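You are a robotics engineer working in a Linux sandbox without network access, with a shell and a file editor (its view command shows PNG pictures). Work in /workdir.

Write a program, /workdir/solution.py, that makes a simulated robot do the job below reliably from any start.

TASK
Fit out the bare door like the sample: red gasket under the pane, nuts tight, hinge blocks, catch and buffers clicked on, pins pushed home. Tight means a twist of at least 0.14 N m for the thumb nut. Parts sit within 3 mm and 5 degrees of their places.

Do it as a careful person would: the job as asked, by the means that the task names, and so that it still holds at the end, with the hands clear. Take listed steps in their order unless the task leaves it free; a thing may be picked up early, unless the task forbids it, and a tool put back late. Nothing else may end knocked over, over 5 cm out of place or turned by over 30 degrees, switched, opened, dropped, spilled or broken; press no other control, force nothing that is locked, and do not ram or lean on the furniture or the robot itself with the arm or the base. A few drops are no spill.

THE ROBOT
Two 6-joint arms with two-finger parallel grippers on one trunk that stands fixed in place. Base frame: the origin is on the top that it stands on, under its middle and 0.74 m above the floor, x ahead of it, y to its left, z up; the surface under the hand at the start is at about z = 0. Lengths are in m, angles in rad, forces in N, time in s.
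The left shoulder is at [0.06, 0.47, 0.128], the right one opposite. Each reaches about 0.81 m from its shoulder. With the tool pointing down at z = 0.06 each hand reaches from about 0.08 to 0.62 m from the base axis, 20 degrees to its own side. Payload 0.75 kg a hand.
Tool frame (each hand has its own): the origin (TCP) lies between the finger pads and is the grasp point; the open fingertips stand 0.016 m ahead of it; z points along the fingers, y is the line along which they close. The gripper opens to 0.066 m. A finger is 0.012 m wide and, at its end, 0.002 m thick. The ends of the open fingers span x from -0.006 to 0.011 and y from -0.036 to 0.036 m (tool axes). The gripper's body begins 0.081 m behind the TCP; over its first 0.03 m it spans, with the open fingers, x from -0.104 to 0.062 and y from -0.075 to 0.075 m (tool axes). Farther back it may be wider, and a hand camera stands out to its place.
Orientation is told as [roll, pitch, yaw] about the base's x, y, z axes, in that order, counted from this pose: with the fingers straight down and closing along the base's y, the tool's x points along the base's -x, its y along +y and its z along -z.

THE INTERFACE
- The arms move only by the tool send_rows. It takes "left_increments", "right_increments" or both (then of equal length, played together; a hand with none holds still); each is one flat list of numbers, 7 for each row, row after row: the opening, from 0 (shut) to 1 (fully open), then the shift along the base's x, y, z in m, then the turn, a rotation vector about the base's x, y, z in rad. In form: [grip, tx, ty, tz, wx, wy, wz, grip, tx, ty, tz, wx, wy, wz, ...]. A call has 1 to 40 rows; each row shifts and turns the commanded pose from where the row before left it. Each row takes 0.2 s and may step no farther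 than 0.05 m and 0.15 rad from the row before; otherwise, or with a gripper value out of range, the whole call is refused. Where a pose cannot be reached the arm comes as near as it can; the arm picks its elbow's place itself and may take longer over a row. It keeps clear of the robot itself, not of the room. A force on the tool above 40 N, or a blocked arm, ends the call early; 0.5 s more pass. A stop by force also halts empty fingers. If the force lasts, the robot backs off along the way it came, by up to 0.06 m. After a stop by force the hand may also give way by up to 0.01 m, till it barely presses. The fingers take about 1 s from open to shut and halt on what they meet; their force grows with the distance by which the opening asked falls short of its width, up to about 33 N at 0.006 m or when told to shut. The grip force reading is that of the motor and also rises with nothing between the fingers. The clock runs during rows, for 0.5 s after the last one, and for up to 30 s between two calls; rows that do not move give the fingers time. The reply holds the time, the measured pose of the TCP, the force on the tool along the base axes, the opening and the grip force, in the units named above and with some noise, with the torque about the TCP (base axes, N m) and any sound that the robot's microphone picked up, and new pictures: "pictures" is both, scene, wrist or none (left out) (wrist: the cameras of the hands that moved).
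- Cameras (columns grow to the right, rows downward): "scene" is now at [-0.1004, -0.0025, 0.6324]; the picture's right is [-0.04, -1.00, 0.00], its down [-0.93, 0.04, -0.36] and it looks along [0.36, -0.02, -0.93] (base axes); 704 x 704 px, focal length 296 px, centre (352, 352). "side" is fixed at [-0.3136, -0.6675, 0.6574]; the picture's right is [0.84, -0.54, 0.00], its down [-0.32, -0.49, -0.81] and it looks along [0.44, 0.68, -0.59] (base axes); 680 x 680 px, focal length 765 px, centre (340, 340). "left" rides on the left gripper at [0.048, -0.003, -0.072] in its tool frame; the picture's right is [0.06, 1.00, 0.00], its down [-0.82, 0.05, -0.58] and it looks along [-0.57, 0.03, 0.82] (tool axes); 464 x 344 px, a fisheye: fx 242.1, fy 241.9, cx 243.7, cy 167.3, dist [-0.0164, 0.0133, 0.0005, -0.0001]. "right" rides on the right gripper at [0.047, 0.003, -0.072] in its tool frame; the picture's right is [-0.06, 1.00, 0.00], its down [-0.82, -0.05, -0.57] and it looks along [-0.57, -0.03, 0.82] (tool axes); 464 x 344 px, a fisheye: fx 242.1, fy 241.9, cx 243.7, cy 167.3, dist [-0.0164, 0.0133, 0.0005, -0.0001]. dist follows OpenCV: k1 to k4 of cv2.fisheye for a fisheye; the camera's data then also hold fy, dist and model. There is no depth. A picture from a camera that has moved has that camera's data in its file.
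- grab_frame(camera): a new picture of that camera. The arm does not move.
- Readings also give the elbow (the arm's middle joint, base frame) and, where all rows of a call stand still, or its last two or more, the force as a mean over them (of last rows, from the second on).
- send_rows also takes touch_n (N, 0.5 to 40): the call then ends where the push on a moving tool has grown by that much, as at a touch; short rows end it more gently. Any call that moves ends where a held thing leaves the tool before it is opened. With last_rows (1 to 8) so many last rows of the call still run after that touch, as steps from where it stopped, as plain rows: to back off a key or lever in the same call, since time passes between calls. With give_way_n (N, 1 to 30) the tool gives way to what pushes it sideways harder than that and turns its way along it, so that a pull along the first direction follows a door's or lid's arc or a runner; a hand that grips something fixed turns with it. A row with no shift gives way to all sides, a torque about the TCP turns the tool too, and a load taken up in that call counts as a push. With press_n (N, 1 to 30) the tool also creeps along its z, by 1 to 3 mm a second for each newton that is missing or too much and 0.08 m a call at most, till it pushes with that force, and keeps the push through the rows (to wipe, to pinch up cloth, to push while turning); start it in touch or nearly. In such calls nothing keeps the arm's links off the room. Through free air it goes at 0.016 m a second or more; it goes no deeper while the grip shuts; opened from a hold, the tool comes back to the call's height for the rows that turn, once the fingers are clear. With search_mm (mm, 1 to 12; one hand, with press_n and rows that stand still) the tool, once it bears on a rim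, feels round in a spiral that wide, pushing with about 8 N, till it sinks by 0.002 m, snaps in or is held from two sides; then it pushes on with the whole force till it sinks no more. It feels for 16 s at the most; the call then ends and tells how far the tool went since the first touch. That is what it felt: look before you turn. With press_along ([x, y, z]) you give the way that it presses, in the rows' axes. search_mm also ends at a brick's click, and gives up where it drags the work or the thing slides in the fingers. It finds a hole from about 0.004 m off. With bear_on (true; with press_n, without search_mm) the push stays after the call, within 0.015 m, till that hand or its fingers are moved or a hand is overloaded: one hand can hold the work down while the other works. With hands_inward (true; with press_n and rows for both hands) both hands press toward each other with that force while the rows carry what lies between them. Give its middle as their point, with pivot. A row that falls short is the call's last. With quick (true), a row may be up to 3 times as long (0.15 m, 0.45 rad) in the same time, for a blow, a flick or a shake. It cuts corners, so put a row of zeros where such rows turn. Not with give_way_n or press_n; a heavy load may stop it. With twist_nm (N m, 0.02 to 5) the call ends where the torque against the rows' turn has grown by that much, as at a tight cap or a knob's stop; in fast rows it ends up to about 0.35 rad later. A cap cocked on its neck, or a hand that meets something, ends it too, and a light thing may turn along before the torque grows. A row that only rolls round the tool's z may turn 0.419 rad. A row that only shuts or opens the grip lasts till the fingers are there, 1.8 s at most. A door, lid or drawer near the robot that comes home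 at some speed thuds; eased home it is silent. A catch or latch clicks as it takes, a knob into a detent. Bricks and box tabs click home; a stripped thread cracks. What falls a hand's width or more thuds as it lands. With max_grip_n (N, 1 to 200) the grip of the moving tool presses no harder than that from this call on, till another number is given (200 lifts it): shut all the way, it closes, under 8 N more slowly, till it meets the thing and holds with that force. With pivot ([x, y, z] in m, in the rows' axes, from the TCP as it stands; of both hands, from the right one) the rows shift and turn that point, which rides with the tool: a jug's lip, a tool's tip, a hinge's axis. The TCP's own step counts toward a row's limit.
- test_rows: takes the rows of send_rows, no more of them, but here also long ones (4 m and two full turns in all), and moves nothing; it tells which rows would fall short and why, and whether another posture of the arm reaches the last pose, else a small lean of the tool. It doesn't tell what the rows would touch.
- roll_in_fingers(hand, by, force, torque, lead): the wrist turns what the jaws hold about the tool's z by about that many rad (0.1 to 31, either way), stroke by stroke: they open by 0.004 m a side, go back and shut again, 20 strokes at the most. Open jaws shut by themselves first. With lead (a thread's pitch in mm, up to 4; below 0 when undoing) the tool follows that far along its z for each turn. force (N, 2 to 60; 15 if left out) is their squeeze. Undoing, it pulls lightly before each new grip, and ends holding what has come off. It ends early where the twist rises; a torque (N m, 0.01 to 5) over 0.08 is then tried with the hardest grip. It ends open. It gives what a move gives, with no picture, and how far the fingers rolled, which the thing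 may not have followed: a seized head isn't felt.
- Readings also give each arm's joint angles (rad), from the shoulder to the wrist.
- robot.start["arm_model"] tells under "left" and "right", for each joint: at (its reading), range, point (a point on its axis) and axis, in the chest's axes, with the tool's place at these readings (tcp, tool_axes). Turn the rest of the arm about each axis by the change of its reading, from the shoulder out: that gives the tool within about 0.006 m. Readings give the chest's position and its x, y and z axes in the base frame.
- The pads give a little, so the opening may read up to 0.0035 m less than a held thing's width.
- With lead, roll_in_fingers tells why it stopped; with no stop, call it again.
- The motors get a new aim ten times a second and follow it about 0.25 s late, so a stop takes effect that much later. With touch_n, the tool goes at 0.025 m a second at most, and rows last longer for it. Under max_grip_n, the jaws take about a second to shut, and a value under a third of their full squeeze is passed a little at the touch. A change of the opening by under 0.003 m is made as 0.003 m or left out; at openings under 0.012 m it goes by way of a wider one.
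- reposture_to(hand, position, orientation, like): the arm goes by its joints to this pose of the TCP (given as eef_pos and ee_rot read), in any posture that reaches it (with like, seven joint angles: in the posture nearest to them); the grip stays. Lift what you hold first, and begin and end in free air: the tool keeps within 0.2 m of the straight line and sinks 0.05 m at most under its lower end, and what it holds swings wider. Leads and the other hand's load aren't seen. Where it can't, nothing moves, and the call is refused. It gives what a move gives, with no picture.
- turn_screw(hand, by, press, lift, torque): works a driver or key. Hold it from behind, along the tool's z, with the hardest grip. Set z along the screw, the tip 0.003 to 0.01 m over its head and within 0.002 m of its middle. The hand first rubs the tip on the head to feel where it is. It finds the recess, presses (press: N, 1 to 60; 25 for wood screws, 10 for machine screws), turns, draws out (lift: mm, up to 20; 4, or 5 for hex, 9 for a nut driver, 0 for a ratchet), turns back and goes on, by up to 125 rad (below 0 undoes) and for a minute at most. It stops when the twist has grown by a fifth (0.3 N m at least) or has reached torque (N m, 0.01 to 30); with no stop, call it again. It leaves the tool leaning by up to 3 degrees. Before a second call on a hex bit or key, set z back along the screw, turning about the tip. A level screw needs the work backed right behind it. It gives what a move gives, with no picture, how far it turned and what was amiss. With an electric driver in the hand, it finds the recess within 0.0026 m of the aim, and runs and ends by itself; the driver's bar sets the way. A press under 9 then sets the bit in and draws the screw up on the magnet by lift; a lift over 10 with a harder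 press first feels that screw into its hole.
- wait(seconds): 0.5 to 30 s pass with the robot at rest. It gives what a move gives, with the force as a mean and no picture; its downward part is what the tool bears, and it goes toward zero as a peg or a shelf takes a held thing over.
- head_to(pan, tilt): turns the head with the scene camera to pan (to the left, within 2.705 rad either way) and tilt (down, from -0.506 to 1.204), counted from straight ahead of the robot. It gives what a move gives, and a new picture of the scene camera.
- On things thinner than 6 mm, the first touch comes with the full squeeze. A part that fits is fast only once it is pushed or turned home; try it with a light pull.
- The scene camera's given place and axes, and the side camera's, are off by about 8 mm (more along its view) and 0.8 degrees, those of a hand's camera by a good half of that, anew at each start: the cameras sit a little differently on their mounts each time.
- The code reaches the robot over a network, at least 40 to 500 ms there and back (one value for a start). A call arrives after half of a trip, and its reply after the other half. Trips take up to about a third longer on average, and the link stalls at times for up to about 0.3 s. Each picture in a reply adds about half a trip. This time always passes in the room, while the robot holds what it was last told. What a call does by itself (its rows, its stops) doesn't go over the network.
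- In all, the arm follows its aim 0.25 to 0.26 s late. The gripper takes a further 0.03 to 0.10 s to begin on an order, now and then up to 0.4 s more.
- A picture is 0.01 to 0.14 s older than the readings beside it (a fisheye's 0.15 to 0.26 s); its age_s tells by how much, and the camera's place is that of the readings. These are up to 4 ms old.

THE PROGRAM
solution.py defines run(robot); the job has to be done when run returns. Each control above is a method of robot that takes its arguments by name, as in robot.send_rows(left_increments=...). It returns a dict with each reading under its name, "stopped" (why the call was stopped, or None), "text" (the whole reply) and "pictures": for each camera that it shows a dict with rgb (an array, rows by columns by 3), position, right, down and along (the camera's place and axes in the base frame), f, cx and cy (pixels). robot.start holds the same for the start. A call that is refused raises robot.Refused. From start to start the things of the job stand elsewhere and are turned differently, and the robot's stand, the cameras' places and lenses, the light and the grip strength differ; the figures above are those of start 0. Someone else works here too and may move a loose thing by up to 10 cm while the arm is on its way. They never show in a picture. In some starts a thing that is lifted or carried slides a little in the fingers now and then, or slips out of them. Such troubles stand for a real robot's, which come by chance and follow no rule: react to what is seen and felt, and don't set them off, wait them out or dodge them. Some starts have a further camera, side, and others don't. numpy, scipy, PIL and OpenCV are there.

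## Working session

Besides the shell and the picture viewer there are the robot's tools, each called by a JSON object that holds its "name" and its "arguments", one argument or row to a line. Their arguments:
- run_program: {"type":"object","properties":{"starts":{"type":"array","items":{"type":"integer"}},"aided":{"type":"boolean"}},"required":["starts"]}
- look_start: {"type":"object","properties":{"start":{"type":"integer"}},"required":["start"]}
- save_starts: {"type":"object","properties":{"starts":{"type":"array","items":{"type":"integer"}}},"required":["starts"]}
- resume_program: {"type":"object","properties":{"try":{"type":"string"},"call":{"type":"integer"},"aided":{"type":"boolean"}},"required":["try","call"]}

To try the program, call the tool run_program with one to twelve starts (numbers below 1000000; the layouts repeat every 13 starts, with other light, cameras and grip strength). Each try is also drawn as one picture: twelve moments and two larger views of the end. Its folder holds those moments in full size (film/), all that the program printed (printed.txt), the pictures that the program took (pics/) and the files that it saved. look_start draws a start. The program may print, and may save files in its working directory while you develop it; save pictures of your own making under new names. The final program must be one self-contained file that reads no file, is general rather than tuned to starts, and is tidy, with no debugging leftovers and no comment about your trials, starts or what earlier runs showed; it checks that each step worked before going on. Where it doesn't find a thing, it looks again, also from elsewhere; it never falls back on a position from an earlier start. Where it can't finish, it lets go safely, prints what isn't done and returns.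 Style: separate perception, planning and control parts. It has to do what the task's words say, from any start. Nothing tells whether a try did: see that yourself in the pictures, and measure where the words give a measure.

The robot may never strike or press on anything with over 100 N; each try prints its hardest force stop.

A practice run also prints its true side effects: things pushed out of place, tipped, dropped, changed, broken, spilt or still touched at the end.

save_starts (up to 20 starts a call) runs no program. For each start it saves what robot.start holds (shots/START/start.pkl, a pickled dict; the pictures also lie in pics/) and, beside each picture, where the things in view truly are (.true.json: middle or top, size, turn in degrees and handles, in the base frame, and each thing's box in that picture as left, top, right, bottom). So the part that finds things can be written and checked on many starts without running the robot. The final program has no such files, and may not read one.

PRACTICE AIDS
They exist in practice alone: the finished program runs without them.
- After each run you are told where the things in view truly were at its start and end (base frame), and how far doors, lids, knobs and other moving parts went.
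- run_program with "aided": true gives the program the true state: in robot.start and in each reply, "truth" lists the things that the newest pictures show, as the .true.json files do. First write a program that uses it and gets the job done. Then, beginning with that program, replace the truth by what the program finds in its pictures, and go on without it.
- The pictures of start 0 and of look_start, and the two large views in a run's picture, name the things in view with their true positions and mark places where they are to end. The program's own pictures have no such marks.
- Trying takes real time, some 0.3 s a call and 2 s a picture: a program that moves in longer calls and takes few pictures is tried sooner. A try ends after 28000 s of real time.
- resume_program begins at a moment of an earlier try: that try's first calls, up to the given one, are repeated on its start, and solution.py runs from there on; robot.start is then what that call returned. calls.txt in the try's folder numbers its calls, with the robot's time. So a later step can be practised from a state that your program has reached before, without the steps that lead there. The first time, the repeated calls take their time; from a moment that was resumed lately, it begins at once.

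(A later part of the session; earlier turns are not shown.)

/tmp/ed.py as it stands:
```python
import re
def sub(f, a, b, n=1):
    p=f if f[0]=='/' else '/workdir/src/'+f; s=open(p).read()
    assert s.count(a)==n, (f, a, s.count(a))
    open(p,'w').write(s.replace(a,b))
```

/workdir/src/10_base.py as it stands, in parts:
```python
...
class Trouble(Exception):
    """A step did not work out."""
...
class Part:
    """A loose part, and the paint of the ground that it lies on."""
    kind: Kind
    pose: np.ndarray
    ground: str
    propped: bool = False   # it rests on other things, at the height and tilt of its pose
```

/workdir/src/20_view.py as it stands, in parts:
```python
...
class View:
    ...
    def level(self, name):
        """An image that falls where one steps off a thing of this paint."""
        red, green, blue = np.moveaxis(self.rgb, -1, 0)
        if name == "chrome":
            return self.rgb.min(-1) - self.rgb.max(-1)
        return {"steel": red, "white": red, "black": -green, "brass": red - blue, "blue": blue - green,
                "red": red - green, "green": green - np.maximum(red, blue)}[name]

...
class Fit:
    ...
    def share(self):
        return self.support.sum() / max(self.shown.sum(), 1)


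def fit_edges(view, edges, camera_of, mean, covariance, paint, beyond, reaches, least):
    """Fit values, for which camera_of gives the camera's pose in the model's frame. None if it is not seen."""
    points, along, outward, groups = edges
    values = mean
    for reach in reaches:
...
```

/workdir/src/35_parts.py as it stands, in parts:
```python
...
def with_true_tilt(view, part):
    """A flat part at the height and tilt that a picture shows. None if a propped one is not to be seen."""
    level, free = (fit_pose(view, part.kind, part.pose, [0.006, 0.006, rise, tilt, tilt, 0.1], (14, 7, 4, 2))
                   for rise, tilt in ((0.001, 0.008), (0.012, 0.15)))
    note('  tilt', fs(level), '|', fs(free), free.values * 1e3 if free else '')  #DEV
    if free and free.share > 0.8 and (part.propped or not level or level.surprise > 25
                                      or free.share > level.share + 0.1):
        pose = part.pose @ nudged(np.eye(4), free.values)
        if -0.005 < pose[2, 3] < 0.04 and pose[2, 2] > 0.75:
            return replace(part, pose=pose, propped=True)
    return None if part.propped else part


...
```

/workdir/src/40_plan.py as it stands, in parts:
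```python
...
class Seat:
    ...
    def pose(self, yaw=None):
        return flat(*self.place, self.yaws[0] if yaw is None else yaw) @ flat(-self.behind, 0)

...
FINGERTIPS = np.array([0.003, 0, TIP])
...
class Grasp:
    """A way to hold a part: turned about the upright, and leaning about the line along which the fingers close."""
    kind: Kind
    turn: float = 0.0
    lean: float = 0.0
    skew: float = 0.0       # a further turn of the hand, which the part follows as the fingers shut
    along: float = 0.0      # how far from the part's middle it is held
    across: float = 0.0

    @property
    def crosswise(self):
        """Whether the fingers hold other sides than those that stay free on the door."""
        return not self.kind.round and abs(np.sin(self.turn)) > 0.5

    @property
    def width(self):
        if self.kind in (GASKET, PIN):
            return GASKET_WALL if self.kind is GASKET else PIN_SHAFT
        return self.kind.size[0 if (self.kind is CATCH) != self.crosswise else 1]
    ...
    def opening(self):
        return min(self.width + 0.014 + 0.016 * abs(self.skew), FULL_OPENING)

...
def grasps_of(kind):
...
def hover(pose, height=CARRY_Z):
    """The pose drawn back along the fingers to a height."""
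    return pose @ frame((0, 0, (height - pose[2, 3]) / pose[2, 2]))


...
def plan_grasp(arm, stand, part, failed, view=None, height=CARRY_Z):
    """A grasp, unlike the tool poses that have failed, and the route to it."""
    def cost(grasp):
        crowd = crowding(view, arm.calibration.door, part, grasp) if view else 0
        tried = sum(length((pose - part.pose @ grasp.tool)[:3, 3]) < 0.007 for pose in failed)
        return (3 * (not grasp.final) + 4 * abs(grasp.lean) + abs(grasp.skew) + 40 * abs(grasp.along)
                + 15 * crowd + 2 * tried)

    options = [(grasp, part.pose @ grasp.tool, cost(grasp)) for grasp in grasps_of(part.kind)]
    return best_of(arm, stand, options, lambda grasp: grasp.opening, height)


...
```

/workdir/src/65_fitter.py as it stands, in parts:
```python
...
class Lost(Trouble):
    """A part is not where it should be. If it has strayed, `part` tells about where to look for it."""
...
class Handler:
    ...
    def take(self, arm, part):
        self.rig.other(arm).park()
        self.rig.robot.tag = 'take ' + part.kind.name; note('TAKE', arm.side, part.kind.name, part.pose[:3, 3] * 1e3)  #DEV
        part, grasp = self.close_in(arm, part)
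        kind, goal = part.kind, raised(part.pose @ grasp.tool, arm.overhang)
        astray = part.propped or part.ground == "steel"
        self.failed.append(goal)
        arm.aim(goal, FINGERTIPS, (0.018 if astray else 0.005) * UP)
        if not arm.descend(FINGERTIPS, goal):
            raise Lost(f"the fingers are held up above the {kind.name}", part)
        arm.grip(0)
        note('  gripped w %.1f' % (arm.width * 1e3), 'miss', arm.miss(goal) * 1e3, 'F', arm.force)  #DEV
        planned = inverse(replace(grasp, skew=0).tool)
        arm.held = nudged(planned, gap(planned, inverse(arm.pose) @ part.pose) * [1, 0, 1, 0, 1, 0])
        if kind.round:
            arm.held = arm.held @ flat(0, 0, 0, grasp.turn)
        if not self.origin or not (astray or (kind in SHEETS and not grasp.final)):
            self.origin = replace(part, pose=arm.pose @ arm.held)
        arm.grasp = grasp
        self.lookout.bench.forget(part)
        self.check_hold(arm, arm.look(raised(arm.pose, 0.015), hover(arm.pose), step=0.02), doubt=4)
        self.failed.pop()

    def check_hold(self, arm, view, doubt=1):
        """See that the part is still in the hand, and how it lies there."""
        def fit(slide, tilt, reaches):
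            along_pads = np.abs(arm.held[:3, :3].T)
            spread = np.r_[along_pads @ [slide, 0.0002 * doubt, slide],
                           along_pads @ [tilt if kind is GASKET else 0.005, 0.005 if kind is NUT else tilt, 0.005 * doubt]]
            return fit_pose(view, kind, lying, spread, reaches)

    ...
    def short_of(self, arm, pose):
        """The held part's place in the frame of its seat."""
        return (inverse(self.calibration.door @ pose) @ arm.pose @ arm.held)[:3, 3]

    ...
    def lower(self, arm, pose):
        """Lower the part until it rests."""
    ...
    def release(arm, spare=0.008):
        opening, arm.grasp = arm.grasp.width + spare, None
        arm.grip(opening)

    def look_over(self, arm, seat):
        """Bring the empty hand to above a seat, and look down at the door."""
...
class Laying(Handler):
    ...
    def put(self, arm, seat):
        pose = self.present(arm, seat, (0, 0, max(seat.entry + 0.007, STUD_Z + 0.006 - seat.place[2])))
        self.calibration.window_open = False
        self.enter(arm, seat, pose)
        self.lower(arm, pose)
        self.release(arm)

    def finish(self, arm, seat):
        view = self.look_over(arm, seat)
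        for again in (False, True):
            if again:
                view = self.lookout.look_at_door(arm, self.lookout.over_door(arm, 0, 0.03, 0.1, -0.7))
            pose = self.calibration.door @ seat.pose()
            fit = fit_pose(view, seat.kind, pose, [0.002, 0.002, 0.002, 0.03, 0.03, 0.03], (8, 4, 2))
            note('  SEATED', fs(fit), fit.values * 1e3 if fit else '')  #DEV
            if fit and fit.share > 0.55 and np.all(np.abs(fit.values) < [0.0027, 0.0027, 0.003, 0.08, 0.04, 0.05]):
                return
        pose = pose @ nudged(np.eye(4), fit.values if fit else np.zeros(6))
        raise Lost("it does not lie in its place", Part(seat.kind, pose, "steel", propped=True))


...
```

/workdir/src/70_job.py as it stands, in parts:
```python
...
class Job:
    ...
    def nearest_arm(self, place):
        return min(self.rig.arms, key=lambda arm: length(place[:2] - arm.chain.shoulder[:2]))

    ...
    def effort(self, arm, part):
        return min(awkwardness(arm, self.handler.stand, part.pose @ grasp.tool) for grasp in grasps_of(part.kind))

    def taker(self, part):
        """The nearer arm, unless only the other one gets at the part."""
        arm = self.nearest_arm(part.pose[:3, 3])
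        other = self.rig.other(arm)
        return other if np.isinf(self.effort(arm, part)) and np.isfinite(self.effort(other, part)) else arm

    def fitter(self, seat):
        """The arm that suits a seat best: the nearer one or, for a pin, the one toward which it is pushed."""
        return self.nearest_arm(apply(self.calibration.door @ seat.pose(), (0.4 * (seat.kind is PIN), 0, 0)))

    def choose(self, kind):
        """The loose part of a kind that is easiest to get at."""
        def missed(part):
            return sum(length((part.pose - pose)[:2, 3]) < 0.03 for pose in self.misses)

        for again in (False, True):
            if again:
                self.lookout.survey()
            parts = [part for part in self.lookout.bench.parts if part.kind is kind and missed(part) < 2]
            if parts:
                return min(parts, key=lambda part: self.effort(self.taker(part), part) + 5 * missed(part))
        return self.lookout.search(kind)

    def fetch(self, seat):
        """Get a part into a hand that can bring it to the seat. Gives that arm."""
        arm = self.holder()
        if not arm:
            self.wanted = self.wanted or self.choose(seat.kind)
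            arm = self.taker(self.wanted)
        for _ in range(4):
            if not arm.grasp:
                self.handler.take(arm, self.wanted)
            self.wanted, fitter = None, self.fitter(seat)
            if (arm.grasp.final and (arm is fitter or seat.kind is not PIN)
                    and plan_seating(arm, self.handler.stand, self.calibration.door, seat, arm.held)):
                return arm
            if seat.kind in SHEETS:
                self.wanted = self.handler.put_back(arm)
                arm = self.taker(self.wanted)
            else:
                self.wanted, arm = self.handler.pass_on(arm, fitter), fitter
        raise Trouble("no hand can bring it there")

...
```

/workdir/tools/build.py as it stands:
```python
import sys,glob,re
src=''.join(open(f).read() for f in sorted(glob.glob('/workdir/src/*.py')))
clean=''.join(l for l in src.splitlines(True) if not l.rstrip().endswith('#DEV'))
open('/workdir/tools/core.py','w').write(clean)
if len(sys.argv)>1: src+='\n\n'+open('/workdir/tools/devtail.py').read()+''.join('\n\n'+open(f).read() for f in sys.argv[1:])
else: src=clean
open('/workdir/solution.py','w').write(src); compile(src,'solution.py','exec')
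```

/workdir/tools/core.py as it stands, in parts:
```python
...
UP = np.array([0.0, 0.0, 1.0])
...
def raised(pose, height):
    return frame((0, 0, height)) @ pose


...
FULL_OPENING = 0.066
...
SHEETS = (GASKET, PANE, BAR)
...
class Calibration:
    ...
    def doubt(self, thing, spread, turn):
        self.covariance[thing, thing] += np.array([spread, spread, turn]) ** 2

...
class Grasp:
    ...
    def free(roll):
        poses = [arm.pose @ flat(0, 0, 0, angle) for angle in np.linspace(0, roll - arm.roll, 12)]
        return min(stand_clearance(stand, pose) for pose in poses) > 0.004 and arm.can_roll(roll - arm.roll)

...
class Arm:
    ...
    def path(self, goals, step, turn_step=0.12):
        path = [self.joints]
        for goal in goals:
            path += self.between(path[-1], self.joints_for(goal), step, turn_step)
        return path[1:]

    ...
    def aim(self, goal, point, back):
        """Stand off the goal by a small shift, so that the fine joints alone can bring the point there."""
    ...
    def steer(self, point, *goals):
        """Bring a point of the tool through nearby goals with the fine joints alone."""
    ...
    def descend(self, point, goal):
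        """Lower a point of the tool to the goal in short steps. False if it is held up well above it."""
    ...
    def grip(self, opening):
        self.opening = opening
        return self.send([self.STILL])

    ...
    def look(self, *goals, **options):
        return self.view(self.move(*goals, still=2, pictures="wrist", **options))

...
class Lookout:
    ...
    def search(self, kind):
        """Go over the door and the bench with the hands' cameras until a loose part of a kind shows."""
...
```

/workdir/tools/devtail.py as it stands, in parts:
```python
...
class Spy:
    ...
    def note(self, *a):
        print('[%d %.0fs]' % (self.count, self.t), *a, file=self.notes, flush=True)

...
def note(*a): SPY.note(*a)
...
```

```bash
cd /workdir && cat src/50_control.py src/30_calib.py; cat exp/j3.py exp/k3.py exp/k5.py
```

```text
# ======================================================================================================
# Control: the arms
# ======================================================================================================

class Arm:
    """Brings one hand to true poses: it takes up the joints' play and corrects by the readings."""

    PLAY = 1e-3 * np.array([4.2, 11.7, 7.5, 1.5, 1.5, 5.4])
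    SAG = 1e-3 * np.array([0, -14, -12, 0, 0, 0])
    FINE = [1, 3, 4, 5]     # the joints that make small moves well; the others move in jerks
    STILL = np.zeros(6)

    def __init__(self, rig, side):
        self.rig, self.side, self.calibration = rig, side, rig.calibration
        self.chain = rig.calibration.chains[side]
        self.joints, self.slack, self.lag, self.opening = None, np.zeros(6), np.zeros(6), FULL_OPENING
        self.grasp = self.held = None   # how it holds a part, and that part's pose in the tool frame
        self.overhang = 0.0             # how much farther the fingertips reach than they seem to
        self.axis = -UP                 # the tool's z as commanded; only turns about it leave the other joints still
        self.mirror = np.sign(self.chain.axes[5] @ self.chain.tool[:3, 2])
        self.read(rig.robot.start)

    def read(self, reply):
        near = np.array(reply[self.side + "_joint angles"])[Chain.MOVING]
        joints = self.chain.solve(read_pose(reply, self.side), near)
        if self.joints is not None and np.abs(joints - self.joints).max() > 0.002:
            self.calibration.travelled(self.side, joints - self.joints)
        self.joints, self.width = joints, reply[self.side + "_grip_width"]
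        self.force = np.array(reply[self.side + "_contact_force"])
        self.torque = np.array(reply[self.side + "_ft_torque"])

    @property
    def pose(self):
        return self.calibration.tool(self.side, self.joints)

    @property
    def roll(self):
        """The last joint's angle, counted the way in which a nut is tightened."""
        return self.mirror * self.joints[5]

    def heading(self, place):
        offset = place - self.chain.shoulder
        return np.arctan2(offset[1], offset[0])

    def swung(self, pose, place):
        """The pose taken to another place without a roll of the wrist."""
        return frame(place, turn_matrix(UP * wrap(self.heading(place) - self.heading(pose[:3, 3]))) @ pose[:3, :3])

    def joints_for(self, goal):
        heading = self.heading(goal[:3, 3])
        near = [self.mirror * heading, 0.2, 1.5, 0, 1.4, self.mirror * wrap(heading - yaw_of(goal @ FINGERS_DOWN))]
        return self.calibration.joints_for(self.side, goal, np.array(near))

    def between(self, first, last, step, turn_step=0.12):
        """Joint readings, without the first, along a straight line that bends only to go round the shoulder."""
        poses = [self.chain.pose(joints) for joints in (first, last)]
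        x, y, z = np.transpose([pose[:3, 3] - self.chain.shoulder for pose in poses])
        radii, headings, change = np.hypot(x, y), np.arctan2(y, x), last - first
        turn = abs(change[0] - change[5]) + abs(change[3]) + abs(change[1] + change[2] + change[4])
        count = int(np.ceil(max(length(gap(*poses)[:3]) / step, turn / min(turn_step, 8 * step), 1)))
        path = []
        for share in np.arange(1, count) / count:
            shares, sweep = np.array([1 - share, share]), np.ptp(headings) / np.pi
            chord = np.sinc(sweep) / np.sum(shares * np.sinc(shares * sweep) / radii)
            radius, heading = np.clip(chord, min(*radii, 0.22), max(radii)), shares @ headings
            place = self.chain.shoulder + [radius * np.cos(heading), radius * np.sin(heading), shares @ z]
            joints = first + share * change
            path.append(self.chain.solve(frame(place, self.chain.pose(joints)[:3, :3]), joints))
        return path + [last]

    def path(self, goals, step, turn_step=0.12):
        path = [self.joints]
        for goal in goals:
            path += self.between(path[-1], self.joints_for(goal), step, turn_step)
        return path[1:]

    def rows_along(self, path):
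        """The rows that lead the joints along the path, and the slack that each leaves in them."""
        joints, slack = self.joints, self.slack
        pose, rows, slacks = self.chain.pose(joints + slack + self.SAG), [], []
        for target in path:
            slack = np.clip(slack + self.PLAY * (target - joints) / 4e-4, -self.PLAY, self.PLAY)
            joints, command = target, self.chain.pose(target + slack + self.SAG)
            twist = gap(pose, command)
            pieces = int(max(length(twist[:3]) / 0.049, length(twist[3:]) / 0.148)) + 1
            rows += [twist / pieces] * pieces
            slacks += [slack] * pieces
            pose = command
        return rows, slacks

    def increments(self, rows, opening):
        share = np.clip(opening / FULL_OPENING, 0, 1)
        return {self.side + "_increments": [float(value) for row in rows for value in (share, *row)]}

    def can_play(self, rows, opening):
        """Whether the arm gets through these rows without meeting its limits or the robot."""
        try:
            return "fall short" not in self.rig.robot.test_rows(**self.increments(rows, opening))["text"]
        except self.rig.robot.Refused:
            return False

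    def can_follow(self, goals, opening):
        for step in (0.04, 0.06, 0.1, 0.2):
            path = self.path(goals, step, 8 * step)
            if len(path) <= 40:
                break
        poses = [self.chain.pose(joints) for joints in [self.joints] + path]
        return self.can_play([gap(a, b) for a, b in zip(poses, poses[1:])], opening)

    def lifted(self, height):
        """The hand's pose at no less than a height: drawn back along its fingers or, for lack of room, straight up."""
        here = self.pose
        if here[2, 3] >= height:
            return here
        poses = [hover(here, height), raised(here, height - here[2, 3])]
        if length(here[:2, 2]) < 0.1:
            return poses[0]
        return next((pose for pose in poses if self.can_follow([pose], self.opening)), here)

    def can_roll(self, angle):
        return self.can_play(self.roll_rows(angle, 0.4), self.opening)

    def send(self, rows, **options):
        reply = self.rig.call("send_rows", **self.increments(rows, self.opening), **options)
        if not reply["stopped"]:
            for row in rows:
                self.axis = turn_matrix(row[3:]) @ self.axis
        elif "twist_nm" not in options:
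            self.axis = self.chain.pose(self.joints + self.SAG)[:3, 2]
        return reply

    def follow(self, path, still=0, pictures=None):
        path = np.clip(path, *self.chain.limits)
        rows, slacks = self.rows_along(path)
        rows = rows + [self.STILL] * still
        for first in range(0, len(rows), 40):
            last = first + 40 >= len(rows)
            reply = self.send(rows[first:first + 40], **({"pictures": pictures} if pictures and last else {}))
            self.slack = slacks[:first + 40][-1]
            if reply["stopped"]:
                raise Trouble(f"the {self.side} hand was stopped: {reply['stopped']}")
        self.lag = path[-1] - self.joints
        if length(gap(self.chain.pose(self.joints), self.chain.pose(path[-1]))[:3]) > 0.03:
            raise Trouble(f"the {self.side} hand falls short")
        return reply

    def move(self, *goals, step=0.035, **options):
        return self.follow(self.path(goals, step), **options)

    def miss(self, goal, point=(0, 0, TIP)):
        """How far a point of the tool is from where the goal has it, and the turn that is missing."""
        return np.r_[apply(goal, point) - apply(self.pose, point), gap(self.pose, goal)[3:]]

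    def fine_turns(self, shift, yaw, point):
        """The turns of the fine joints that shift a point of the tool and turn it about the upright; the lean caused."""
        pose, jacobian = self.chain.walk(self.joints)
        rates = np.vstack([jacobian[:3] + np.cross(jacobian[3:].T, pose[:3, :3] @ point).T, jacobian[5]])
        change = np.zeros(6)
        change[self.FINE] = np.linalg.solve(rates[:, self.FINE], np.r_[shift, yaw])
        return change, jacobian[3:5] @ change

    def aim(self, goal, point, back):
        """Stand off the goal by a small shift, so that the fine joints alone can bring the point there."""
        for _ in range(3):
            off = self.joints_for(goal) + self.fine_turns(back, 0, point)[0]
            self.follow(self.between(self.joints, off, 0.01), still=1)
            miss = self.miss(goal, point)
            lean = miss[3:5] - self.fine_turns(miss[:3], miss[5], point)[1]
            if length(lean) < 0.012 and length(miss[:3] + back) < 0.6 * length(back):
                return

    def steer(self, point, *goals):
        """Bring a point of the tool through nearby goals with the fine joints alone."""
        path = [self.joints]
        for goal in goals:
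            miss = self.miss(goal, point)
            joints = self.joints + self.fine_turns(miss[:3], miss[5], point)[0]
            count = int(np.abs(joints - path[-1])[[1, 4]].max() / 0.009) + 1
            path += list(np.linspace(path[-1], joints, count + 1)[1:])
        return self.follow(path[1:], still=1)

    def descend(self, point, goal):
        """Lower a point of the tool to the goal in short steps. False if it is held up well above it."""
        height, owed = -self.miss(goal, point)[2], 0.0
        for _ in range(7):
            aim = height - 0.006 if height > 0.009 else 0.0
            self.steer(point, raised(goal, aim))
            height = -self.miss(goal, point)[2]
            owed += height - aim
            if height < 0.001 or owed > 0.01:
                break
        return height < 0.004

    def sink(self, point, goal):
        """Lower a point of the tool in gentle dips till it is below the goal. False if it is held up on the way."""
        radius = length(self.pose[:2, 3] - self.chain.shoulder[:2])
        dip = np.clip(0.0035 * (radius / 0.35) ** 2, 0.003, 0.007)
        heights, excess = [-self.miss(goal, point)[2]], 0.0
        while heights[-1] > 0:
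            self.steer(point, raised(goal, heights[-1] - dip))
            heights.append(-self.miss(goal, point)[2])
            share = (heights[-2] - heights[-1]) / dip
            excess = excess + self.lag * np.eye(6)[1] if share < 0.7 else 0.0
            note('    dip %.1f: %.2f' % (dip * 1e3, share), self.miss(goal, point)[:3] * -1e3, 'F', self.force)  #DEV
            if share < 0.35 and len(heights) > 2:
                break
        self.slack = self.slack + excess
        return heights[-1] <= 0

    def ease_off(self):
        """Take back what the hand presses with after sink."""
        self.follow([self.joints])

    def touch(self, goal):
        """Set the shut fingers down on what lies at the goal."""
        self.aim(goal, FINGERTIPS, 0.005 * UP)
        return not self.sink(FINGERTIPS, raised(goal, -0.005))

    def roll_rows(self, angle, step):
        count = int(abs(angle) / step) + 1
        return [np.r_[0, 0, 0, self.axis * angle / count]] * count

    def roll_to(self, roll, step=0.41, still=0, **options):
        """Turn the last joint alone."""
        angle = roll - self.roll
        self.slack = np.r_[self.slack[:5], self.mirror * np.sign(angle) * self.PLAY[5]]
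        return self.send(self.roll_rows(angle, step) + [self.STILL] * still, **options)

    def find_axis(self, roll):
        """Roll by about half a turn in free air, and learn the commanded axis from how the wrist sways."""
        joints, angle = self.joints, roll - self.roll
        self.roll_to(roll, still=1)
        across = np.linalg.svd(self.axis[None])[2][1:].T
        rates = np.linalg.inv(self.chain.walk(joints)[1])[3:5, 3:]
        sway = rates @ np.cross(self.axis, ((turn_matrix(self.axis * angle) - np.eye(3)) @ across).T).T
        error = across @ np.linalg.solve(sway, (self.joints - joints)[3:5])
        note('  axis error', error * 1e3, 'sway', (self.joints - joints) * 1e3)  #DEV
        self.axis = unit(self.axis + turn_matrix(self.axis * angle) @ error)

    def press(self, force, along=-UP, rows=8, aside=STILL, **options):
        """Creep along a direction until the hand pushes with this force, and make a small twist aside meanwhile."""
        rows = [aside / 2] * 2 + [self.STILL] * (rows - 2)
        return self.send(rows, press_n=force, press_along=[float(x) for x in along], **options)

    def grip(self, opening):
        self.opening = opening
        return self.send([self.STILL])

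    def view(self, reply=None):
        """What the hand's camera shows, in a reply or now."""
        reply = reply or self.rig.robot.grab_frame(camera=self.side)
        view = View(reply["pictures"][self.side])
        view.pose = self.calibration.camera(self.side, self.joints)
        view.clear = finger_cover(view, self.calibration.mount(self.side), self.width)
        return view

    def look(self, *goals, **options):
        return self.view(self.move(*goals, still=2, pictures="wrist", **options))

    @property
    def parking(self):
        side = np.sign(self.chain.shoulder[1])
        return hand_pose(0.30, 0.62 * side, 0.2, 0.5 * side)

    def park(self):
        """Lift the hand and take it out of the way of the other hand and of the head's camera."""
        here, side = self.pose, np.sign(self.chain.shoulder[1])
        if length(gap(here, self.parking)[:3]) > 0.05:
            beside = [self.swung(here, np.array([0.2, 0.24 * side, 0.18]))] if here[1, 3] * side < 0.2 else []
            self.move(self.lifted(0.11), *beside, self.parking, step=0.045)


class Rig:
    """The robot, with all that is known of where its hands and the door are."""

    def __init__(self, robot):
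        self.robot = robot
        self.calibration = Calibration(robot.start)
        self.arms = [Arm(self, side) for side in ("right", "left")]
        self.sounds, self.done = [], []

    def other(self, arm):
        return self.arms[1 - self.arms.index(arm)]

    def heard(self, sound):
        return any(sound in str(sounds) for sounds in self.sounds)

    def call(self, control, **arguments):
        try:
            reply = getattr(self.robot, control)(**arguments)
        except self.robot.Refused as refusal:
            raise Trouble(f"a move was refused: {refusal}") from refusal
        for arm in self.arms:
            arm.read(reply)
        if reply.get("heard"):
            self.sounds.append(reply["heard"])
        return reply


# ======================================================================================================
# Perception: where the hands, their cameras and the door truly are
# ======================================================================================================

class Calibration:
    """A Kalman filter over each arm's joint errors, its camera's mount, the door's pose and that of a part."""

    OFFSETS, SAG, MOUNT, DRIFT = slice(0, 6), 6, slice(7, 13), slice(13, 19)
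    ARM_SPREAD = np.r_[0.02, 0.015, 0.015, 0.04, 0.04, 0.04, 0.01, [0.005] * 3, [0.007] * 3,
                       [0.0006] * 3, [0.003] * 3]
    DOOR, PART = np.arange(38, 41), np.arange(41, 44)

    def __init__(self, start):
        self.chains = {side: Chain(start, side) for side in SIDES}
        self.slots = {side: np.arange(19) + 19 * i for i, side in enumerate(SIDES)}
        self.mounts = {side: inverse(read_pose(start, side)) @ View(start["pictures"][side]).pose for side in SIDES}
        self.state = np.zeros(44)
        self.covariance = np.diag(np.r_[self.ARM_SPREAD, self.ARM_SPREAD, np.ones(6)] ** 2)
        self.window_open = True

    @property
    def door(self):
        return self.place(self.DOOR)

    def place(self, thing):
        x, y, yaw = self.state[thing]
        return flat(x, y, 0, yaw)

    def assume(self, thing, pose, spread, turn):
        """Begin anew with the door or a part at about this pose."""
        self.state[thing] = pose[0, 3], pose[1, 3], yaw_of(pose)
        self.covariance[thing] = self.covariance[:, thing] = 0
        self.doubt(thing, spread, turn)

    def doubt(self, thing, spread, turn):
        self.covariance[thing, thing] += np.array([spread, spread, turn]) ** 2

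    def travelled(self, side, joint_change):
        """The small posture-bound part of the error is forgotten as the arm moves on."""
        keep = np.exp(-length(joint_change * [1, 1, 1, 1, 1, 0.3]) / 0.6 - 0.01)
        drift = self.slots[side][self.DRIFT]
        self.state[drift] *= keep
        self.covariance[drift] *= keep
        self.covariance[:, drift] *= keep
        self.covariance[drift, drift] += (1 - keep ** 2) * self.ARM_SPREAD[self.DRIFT] ** 2

    def joint_errors(self, own, joints):
        stretch = np.sin(joints[1] + 0.2) + np.sin(joints[1] + joints[2]) - 1.5
        return own[self.OFFSETS] + own[self.SAG] * stretch * np.eye(6)[1]

    def tool(self, side, joints, own=None):
        own = self.state[self.slots[side]] if own is None else own
        return nudged(self.chains[side].pose(joints + self.joint_errors(own, joints)), own[self.DRIFT])

    def mount(self, side, own=None):
        own = self.state[self.slots[side]] if own is None else own
        return nudged(self.mounts[side], own[self.MOUNT])

    def camera(self, side, joints):
        return self.tool(side, joints) @ self.mount(side)

    def joints_for(self, side, goal, near):
        """The joint readings at which the tool truly stands at the goal."""
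        own = self.state[self.slots[side]]
        true = self.chains[side].solve(nudged(goal, -own[self.DRIFT]), near + self.joint_errors(own, near))
        return true - self.joint_errors(own, true - self.joint_errors(own, near))

    def adopt(self, slots, values, covariance):
        """Take over sharper values for some slots of the state, and let the rest follow."""
        spread = self.covariance[np.ix_(slots, slots)]
        gain = self.covariance[:, slots] @ np.linalg.inv(spread)
        self.state = self.state + gain @ (values - self.state[slots])
        self.covariance = self.covariance - gain @ (spread - covariance) @ gain.T
        self.covariance = (self.covariance + self.covariance.T) / 2

    def learn(self, view, slots, edges, camera_of, *looks, plausible=lambda fit: True):
        """Fit some slots of the state to a picture. None if it does not show what is expected."""
        fit = fit_edges(view, edges, camera_of, self.state[slots], self.covariance[np.ix_(slots, slots)], *looks)
        self.last = fit  #DEV
        if fit is None or fit.surprise > 50 or not plausible(fit):
            return None
        self.adopt(slots, fit.values, fit.covariance)
        return fit

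    def learn_fingers(self, view, side, width):
        return self.learn(view, self.slots[side][self.MOUNT], finger_edges(width),
                          lambda twist: nudged(self.mounts[side], twist), "black", None, (30, 20, 10, 5, 3), 60)

    def seen_from(self, side, joints, thing, lie=np.eye(4)):
        """The slots on which the camera's pose in a thing's frame depends, and that pose as their function."""
        def camera_of(values):
            camera = self.tool(side, joints, values[:19]) @ self.mount(side, values[:19])
            return inverse(flat(*values[19:21], 0, values[21]) @ lie) @ camera

        return np.r_[self.slots[side], thing], camera_of

    def learn_roughly(self, side, joints, seen):
        """Take in that the door seems to stand at about this pose to a hand's camera."""
        slots, camera_of = self.seen_from(side, joints, self.DOOR)
        camera, spread = self.camera(side, joints), self.covariance[np.ix_(slots, slots)]
        error, rates = slopes(lambda values: gap(seen, camera @ inverse(camera_of(values)))[[0, 1, 5]], self.state[slots])
        gain = spread @ rates.T @ np.linalg.inv(rates @ spread @ rates.T + np.diag([0.004, 0.004, 0.03]) ** 2)
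        self.adopt(slots, self.state[slots] - gain @ error, spread - gain @ rates @ spread)

    def learn_door(self, view, side, joints, reaches=(8, 4, 3)):
        def whole(fit):
            shown, support = (counts[:4].reshape(2, 2).sum(1) for counts in (fit.shown, fit.support))
            return not np.any((shown >= 25) & (support < 0.15 * shown))

        slots, camera_of = self.seen_from(side, joints, self.DOOR)
        return self.learn(view, slots, door_edges(self.window_open), camera_of, "steel", "mat", reaches, 30,
                          plausible=whole)

    def learn_part(self, view, side, joints, kind, lie):
        slots, camera_of = self.seen_from(side, joints, self.PART, lie)
        edges = part_edges(kind, camera_of(self.state[slots])[:3, 3])
        return self.learn(view, slots, edges, camera_of, kind.paint, None, (6, 3, 2), 0.25 * len(edges[0]))


def read_pose(reply, side):
    turn = Rotation.from_euler("xyz", reply[side + "_ee_rot"]).as_matrix()
    return frame(reply[side + "_eef_pos"], turn) @ FINGERS_DOWN
real_run = run


def run(robot):
    global SPY
    SPY = Spy(robot)
    try:
        real_run(SPY)
        SPY.grab_frame(camera="scene")
    except Exception:
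        note(traceback.format_exc())
    note('END')
real_run = run


def run(robot):
    global SPY
    SPY = Spy(robot)
    try:
        rig = Rig(SPY); SPY.rig = rig
        job = Job(rig)
        for i in (0, 1, 2, 3, 8, 9, 15, 16):
            job.fit(SEATS[i])
        for arm in rig.arms: arm.park()
        SPY.grab_frame(camera="scene")
    except Exception:
        note(traceback.format_exc())
    note('END')
real_run = run
real_present = Handler.present


def dropping_present(self, arm, seat, short):
    if not getattr(self, 'dropped', False):
        self.dropped = True
        plan = plan_seating(arm, self.stand, self.calibration.door, seat, arm.held)
        if plan:
            path = arm.path(plan[1], 0.012)
            k = int(RNG.uniform(0.1, 1) * len(path))
            arm.follow(path[:k + 1][::-1][::3][::-1])
            note('TEST DROP', seat.kind.name, 'at', arm.pose[:3, 3] * 1e3)
            arm.grip(arm.grasp.width + 0.012)
            arm.grip(0)
            raise Trouble('test drop')
    return real_present(self, arm, seat, short)


Handler.present = dropping_present


def run(robot):
    global SPY, RNG
    SPY = Spy(robot)
    RNG = np.random.default_rng(int(abs(robot.start['left_eef_pos'][0] * 1e4 + robot.start['right_eef_pos'][1] * 1e7)))
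    try:
        rig = Rig(SPY); SPY.rig = rig
        job = Job(rig)
        Job.TRIES = 8
        for i in (0, 1, 2, 3):
            job.fit(SEATS[i])
        for arm in rig.arms: arm.park()
        SPY.grab_frame(camera="scene")
    except Exception:
        note(traceback.format_exc())
    note('END')
```

```bash
cd /workdir && mkdir -p old/src_020 && cp src/*.py old/src_020/ && cat > /tmp/e1.py <<'EOF'
import sys; sys.path.insert(0,'/tmp')
from ed import sub
# 1, 2
sub('65_fitter.py', """        self.lower(arm, pose)
        self.release(arm)

    def finish(self, arm, seat):
        view = self.look_over(arm, seat)
""", """        self.lower(arm, pose)
        if self.short_of(arm, pose)[2] > 0.008:
            raise Trouble("it does not go down")
        self.release(arm)

    def finish(self, arm, seat):
        view = self.look_over(arm, seat)
""")
sub('65_fitter.py', """            if fit and fit.share > 0.55 and np.all(np.abs(fit.values) < [0.0027, 0.0027, 0.003, 0.08, 0.04, 0.05]):
""", """            if (fit and fit.share > 0.55 and fit.gaps <= 1
                    and np.all(np.abs(fit.values) < [0.0027, 0.0027, 0.003, 0.08, 0.04, 0.05])):
""")
sub('20_view.py', """        return self.support.sum() / max(self.shown.sum(), 1)
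""", """        return self.support.sum() / max(self.shown.sum(), 1)

    @property
    def gaps(self):
        \"\"\"How many sides are in clear view and yet hardly agree.\"\"\"
        return np.sum((self.shown >= 10) & (self.support < 0.25 * self.shown))
""")
# 3
sub('10_base.py', """    propped: bool = False   # it rests on other things, at the height and tilt of its pose
""", """    propped: bool = False   # it rests on other things, at the height and tilt of its pose

    @property
    def astray(self):
        \"\"\"Whether it lies on or among other things, so that its height is in doubt.\"\"\"
        return self.propped or self.ground == "steel"
""")
sub('35_parts.py', """    if free and free.share > 0.8 and (part.propped or not level or level.surprise > 25
                                      or free.share > level.share + 0.1):
""", """    if free and free.share > 0.8 and (part.propped or not level or level.surprise > 25
                                      or free.share > level.share + (0 if part.astray else 0.1)):
""")
EOF
python3 /tmp/e1.py; grep -n "opening" src/*.py | grep -v DEV | head -60; grep -n "gripped w" runs/019_*/notes.txt runs/020_*/notes.txt | awk '{print $1,$4,$5,$6}' | head -120 | column -c 200
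```

```text
src/40_plan.py:73:    def opening(self):
src/40_plan.py:138:    spots = np.array([(x, sign * (grasp.opening / 2 - 0.003 + step), TIP)
src/40_plan.py:148:def plan_route(arm, stand, goal, opening, height=CARRY_Z):
src/40_plan.py:160:                and arm.can_follow(route + margin, opening)):
src/40_plan.py:165:def best_of(arm, stand, options, opening, height=CARRY_Z):
src/40_plan.py:170:        route = np.isfinite(costs[index]) and plan_route(arm, stand, pose, opening(choice), height)
src/40_plan.py:185:    return best_of(arm, stand, options, lambda grasp: grasp.opening, height)
src/40_plan.py:195:    return best_of(arm, stand, options, lambda _: Grasp(seat.kind).opening)
src/50_control.py:18:        self.joints, self.slack, self.lag, self.opening = None, np.zeros(6), np.zeros(6), FULL_OPENING
src/50_control.py:93:    def increments(self, rows, opening):
src/50_control.py:94:        share = np.clip(opening / FULL_OPENING, 0, 1)
src/50_control.py:97:    def can_play(self, rows, opening):
src/50_control.py:100:            return "fall short" not in self.rig.robot.test_rows(**self.increments(rows, opening))["text"]
src/50_control.py:104:    def can_follow(self, goals, opening):
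src/50_control.py:110:        return self.can_play([gap(a, b) for a, b in zip(poses, poses[1:])], opening)
src/50_control.py:120:        return next((pose for pose in poses if self.can_follow([pose], self.opening)), here)
src/50_control.py:123:        return self.can_play(self.roll_rows(angle, 0.4), self.opening)
src/50_control.py:126:        reply = self.rig.call("send_rows", **self.increments(rows, self.opening), **options)
src/50_control.py:247:    def grip(self, opening):
src/50_control.py:248:        self.opening = opening
src/60_skills.py:47:            if arm.can_follow([goal], arm.opening):
src/60_skills.py:59:        arm.opening = 0.04
src/60_skills.py:157:        arm.opening = FULL_OPENING
src/65_fitter.py:33:            arm.opening, place = FULL_OPENING, part.pose[:3, 3]
src/65_fitter.py:46:            arm.opening = grasp.opening
src/65_fitter.py:171:        opening, arm.grasp = arm.grasp.width + spare, None
src/65_fitter.py:172:        arm.grip(opening)
src/65_fitter.py:199:        route = plan_route(arm, self.stand, goal, arm.opening)
src/65_fitter.py:272:            arm.opening = 0
src/65_fitter.py:347:        return arm.opening == 0 and arm.width > 0.6 * NUT.size[0]
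src/65_fitter.py:351:        arm.opening = self.OPENING
src/65_fitter.py:438:            arm.opening = 0
src/65_fitter.py:507:        arm.opening = 0
src/65_fitter.py:521:        arm.opening = FULL_OPENING
src/70_job.py:77:            if not arm.grasp and arm.opening == 0 and arm.width > 0.003:bash: column: command not found
```

```bash
cd /workdir && cat > /tmp/gw.py <<'EOF'
import glob,re,collections,numpy as np
d=collections.defaultdict(list)
for f in sorted(glob.glob('/workdir/runs/01[6-9]_*/notes.txt')+glob.glob('/workdir/runs/020_*/notes.txt')):
    kind=None;turn=None
    for l in open(f):
        m=re.search(r'TAKE (\w+) ([a-z ]+?) \[',l)
        if m: kind=m.group(2)
        m=re.search(r'grasp turn (-?\d+) lean (\S+)',l)
        if m: turn=(int(m.group(1))%180!=0, float(m.group(2))!=0)
        m=re.search(r'gripped w (\S+)',l)
        if m:
            k=(kind,turn if kind in('catch','hinge block') else turn[1], f.split('/')[3][:3]>='019' if kind=='gasket' else None)
            d[k].append((float(m.group(1)),f.split('/')[3]))
for k,v in sorted(d.items(),key=str):
    w=np.array([a for a,_ in v]); md=np.median(w)
    print(k,len(v),'med',md,'p10/p90',np.percentile(w,[10,90]).round(1),'outliers',[(a,b) for a,b in v if abs(a-md)>1.2])
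EOF
./py /tmp/gw.py
```

```text
('buffer', False, None) 66 med 12.3 p10/p90 [12.1 12.8] outliers []
('buffer', True, None) 5 med 12.2 p10/p90 [12.  12.4] outliers []
('catch', (False, False), None) 14 med 34.8 p10/p90 [34.7 35. ] outliers []
('catch', (True, False), None) 1 med 12.9 p10/p90 [12.9 12.9] outliers []
('catch', (True, True), None) 3 med 13.2 p10/p90 [13.  13.3] outliers []
('gasket', False, False) 42 med 34.2 p10/p90 [28.6 34.7] outliers [(33.0, '016_start41'), (32.9, '016_start42'), (32.5, '016_start44'), (32.3, '016_start46'), (33.0, '016_start50'), (31.2, '017_start41'), (27.7, '017_start41'), (27.7, '017_start41'), (32.2, '017_start42'), (31.8, '017_start44'), (28.0, '017_start50'), (28.3, '017_start50'), (27.7, '018_start26'), (32.9, '018_start42'), (50.8, '018_start43'), (50.8, '018_start43'), (50.8, '018_start43'), (32.9, '018_start44'), (32.6, '018_start48'), (50.7, '018_start53')]
('gasket', False, True) 32 med 4.8 p10/p90 [4.7 5. ] outliers [(17.1, '020_start44')]
('glazing bar', False, None) 95 med 18.8 p10/p90 [18.6 19.1] outliers [(11.2, '020_start41'), (21.8, '020_start42'), (0.0, '020_start47')]
('glazing bar', True, None) 10 med 18.8 p10/p90 [18.7 19. ] outliers []
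('hinge block', (False, False), None) 93 med 17.3 p10/p90 [17.1 17.5] outliers [(23.2, '018_start45')]
('hinge pin', False, None) 96 med 4.7 p10/p90 [4.5 4.9] outliers [(8.5, '016_start42'), (9.5, '016_start46'), (9.5, '017_start46'), (9.5, '018_start46')]
('hinge pin', True, None) 18 med 6.7 p10/p90 [ 4.4 10.5] outliers [(4.7, '016_start42'), (9.8, '016_start43'), (4.7, '016_start43'), (4.5, '016_start45'), (4.2, '016_start45'), (9.5, '016_start53'), (5.0, '017_start42'), (4.7, '017_start42'), (10.4, '017_start43'), (4.3, '017_start43'), (8.4, '017_start45'), (10.4, '017_start45'), (10.5, '017_start53'), (9.5, '017_start53'), (10.5, '017_start53'), (10.5, '017_start53'), (4.9, '018_start42'), (4.7, '018_start42')]
('pane', False, None) 67 med 50.9 p10/p90 [50.7 51. ] outliers [(56.4, '020_start48')]
('pane', True, None) 3 med 50.9 p10/p90 [50.9 51. ] outliers []
('thumb nut', False, None) 54 med 18.55 p10/p90 [18.3 18.8] outliers []
('thumb nut', True, None) 7 med 18.5 p10/p90 [18.5 18.7] outliers []
```

```bash
cd /workdir && cat > /tmp/e2.py <<'EOF'
import sys; sys.path.insert(0,'/tmp')
from ed import sub
sub('40_plan.py', """    across: float = 0.0

""", """    across: float = 0.0
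    spare: float = 0.014    # how much wider than the part the fingers open

""")
sub('40_plan.py', "min(self.width + 0.014 + 0.016 * abs(self.skew), FULL_OPENING)", "min(self.width + self.spare + 0.016 * abs(self.skew), FULL_OPENING)")
sub('40_plan.py', """    options = [(grasp, part.pose @ grasp.tool, cost(grasp)) for grasp in grasps_of(part.kind)]
""", """    grasps = [replace(grasp, spare=0.009) if part.astray else grasp for grasp in grasps_of(part.kind)]
    options = [(grasp, part.pose @ grasp.tool, cost(grasp)) for grasp in grasps]
""")
sub('65_fitter.py', """        astray = part.propped or part.ground == "steel"
        self.failed.append(goal)
        arm.aim(goal, FINGERTIPS, (0.018 if astray else 0.005) * UP)
        if not arm.descend(FINGERTIPS, goal):
            raise Lost(f"the fingers are held up above the {kind.name}", part)
        arm.grip(0)
""", """        self.failed.append(goal)
        arm.aim(goal, FINGERTIPS, (0.018 if part.astray else 0.005) * UP)
        if not (arm.descend(FINGERTIPS, goal) and self.pinch(arm, grasp)):
            raise Lost(f"the fingers do not get round the {kind.name}", part)
""")
sub('65_fitter.py', "if not self.origin or not (astray or (kind", "if not self.origin or not (part.astray or (kind")
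sub('65_fitter.py', """        self.check_hold(arm, arm.look(raised(arm.pose, 0.015), hover(arm.pose), step=0.02), doubt=4)
        self.failed.pop()
""", """        view = arm.look(raised(arm.pose, 0.015), hover(arm.pose), step=0.02)
        self.check_hold(arm, view, doubt=10 if part.astray else 4)
        self.failed.pop()

    @staticmethod
    def pinch(arm, grasp):
        \"\"\"Shut the fingers; again and a little higher if they catch something under a flat part as well.\"\"\"
        for _ in range(3):
            arm.grip(0)
            note('  pinch w %.1f' % (arm.width * 1e3))  #DEV
            if grasp.kind not in SHEETS or arm.width < grasp.width + 0.001:
                return True
            arm.grip(grasp.opening)
            arm.steer(FINGERTIPS, raised(arm.pose, 0.002))
        return False
""")
sub('70_job.py', """    def taker(self, part):
        \"\"\"The nearer arm, unless only the other one gets at the part.\"\"\"
        arm = self.nearest_arm(part.pose[:3, 3])
""", """    def taker(self, part, seat):
        \"\"\"The arm that is to take a part: the nearer one, unless only the other one gets at it.\"\"\"
        arm = self.nearest_arm(part.pose[:3, 3])
        if part.kind in SHEETS and self.handler.origin:     # it may have to go back there
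            arm = self.nearest_arm(self.handler.origin.pose[:3, 3])
        elif part.kind not in SHEETS and part.ground == "green":
            arm = self.fitter(seat)
""")
sub('70_job.py', """    def choose(self, kind):
        \"\"\"The loose part of a kind that is easiest to get at.\"\"\"
""", """    def choose(self, seat):
        \"\"\"The loose part for a seat that is easiest to get at.\"\"\"
""")
sub('70_job.py', "if part.kind is kind and missed(part) < 2]", "if part.kind is seat.kind and missed(part) < 2]")
sub('70_job.py', "self.effort(self.taker(part), part)", "self.effort(self.taker(part, seat), part)")
sub('70_job.py', "return self.lookout.search(kind)", "return self.lookout.search(seat.kind)")
sub('70_job.py', "self.choose(seat.kind)", "self.choose(seat)")
sub('70_job.py', "self.taker(self.wanted)", "self.taker(self.wanted, seat)", 2)
EOF
python3 /tmp/e2.py; python3 tools/build.py exp/k3.py; ./py -c "import solution"
```

```text
(no output)
```

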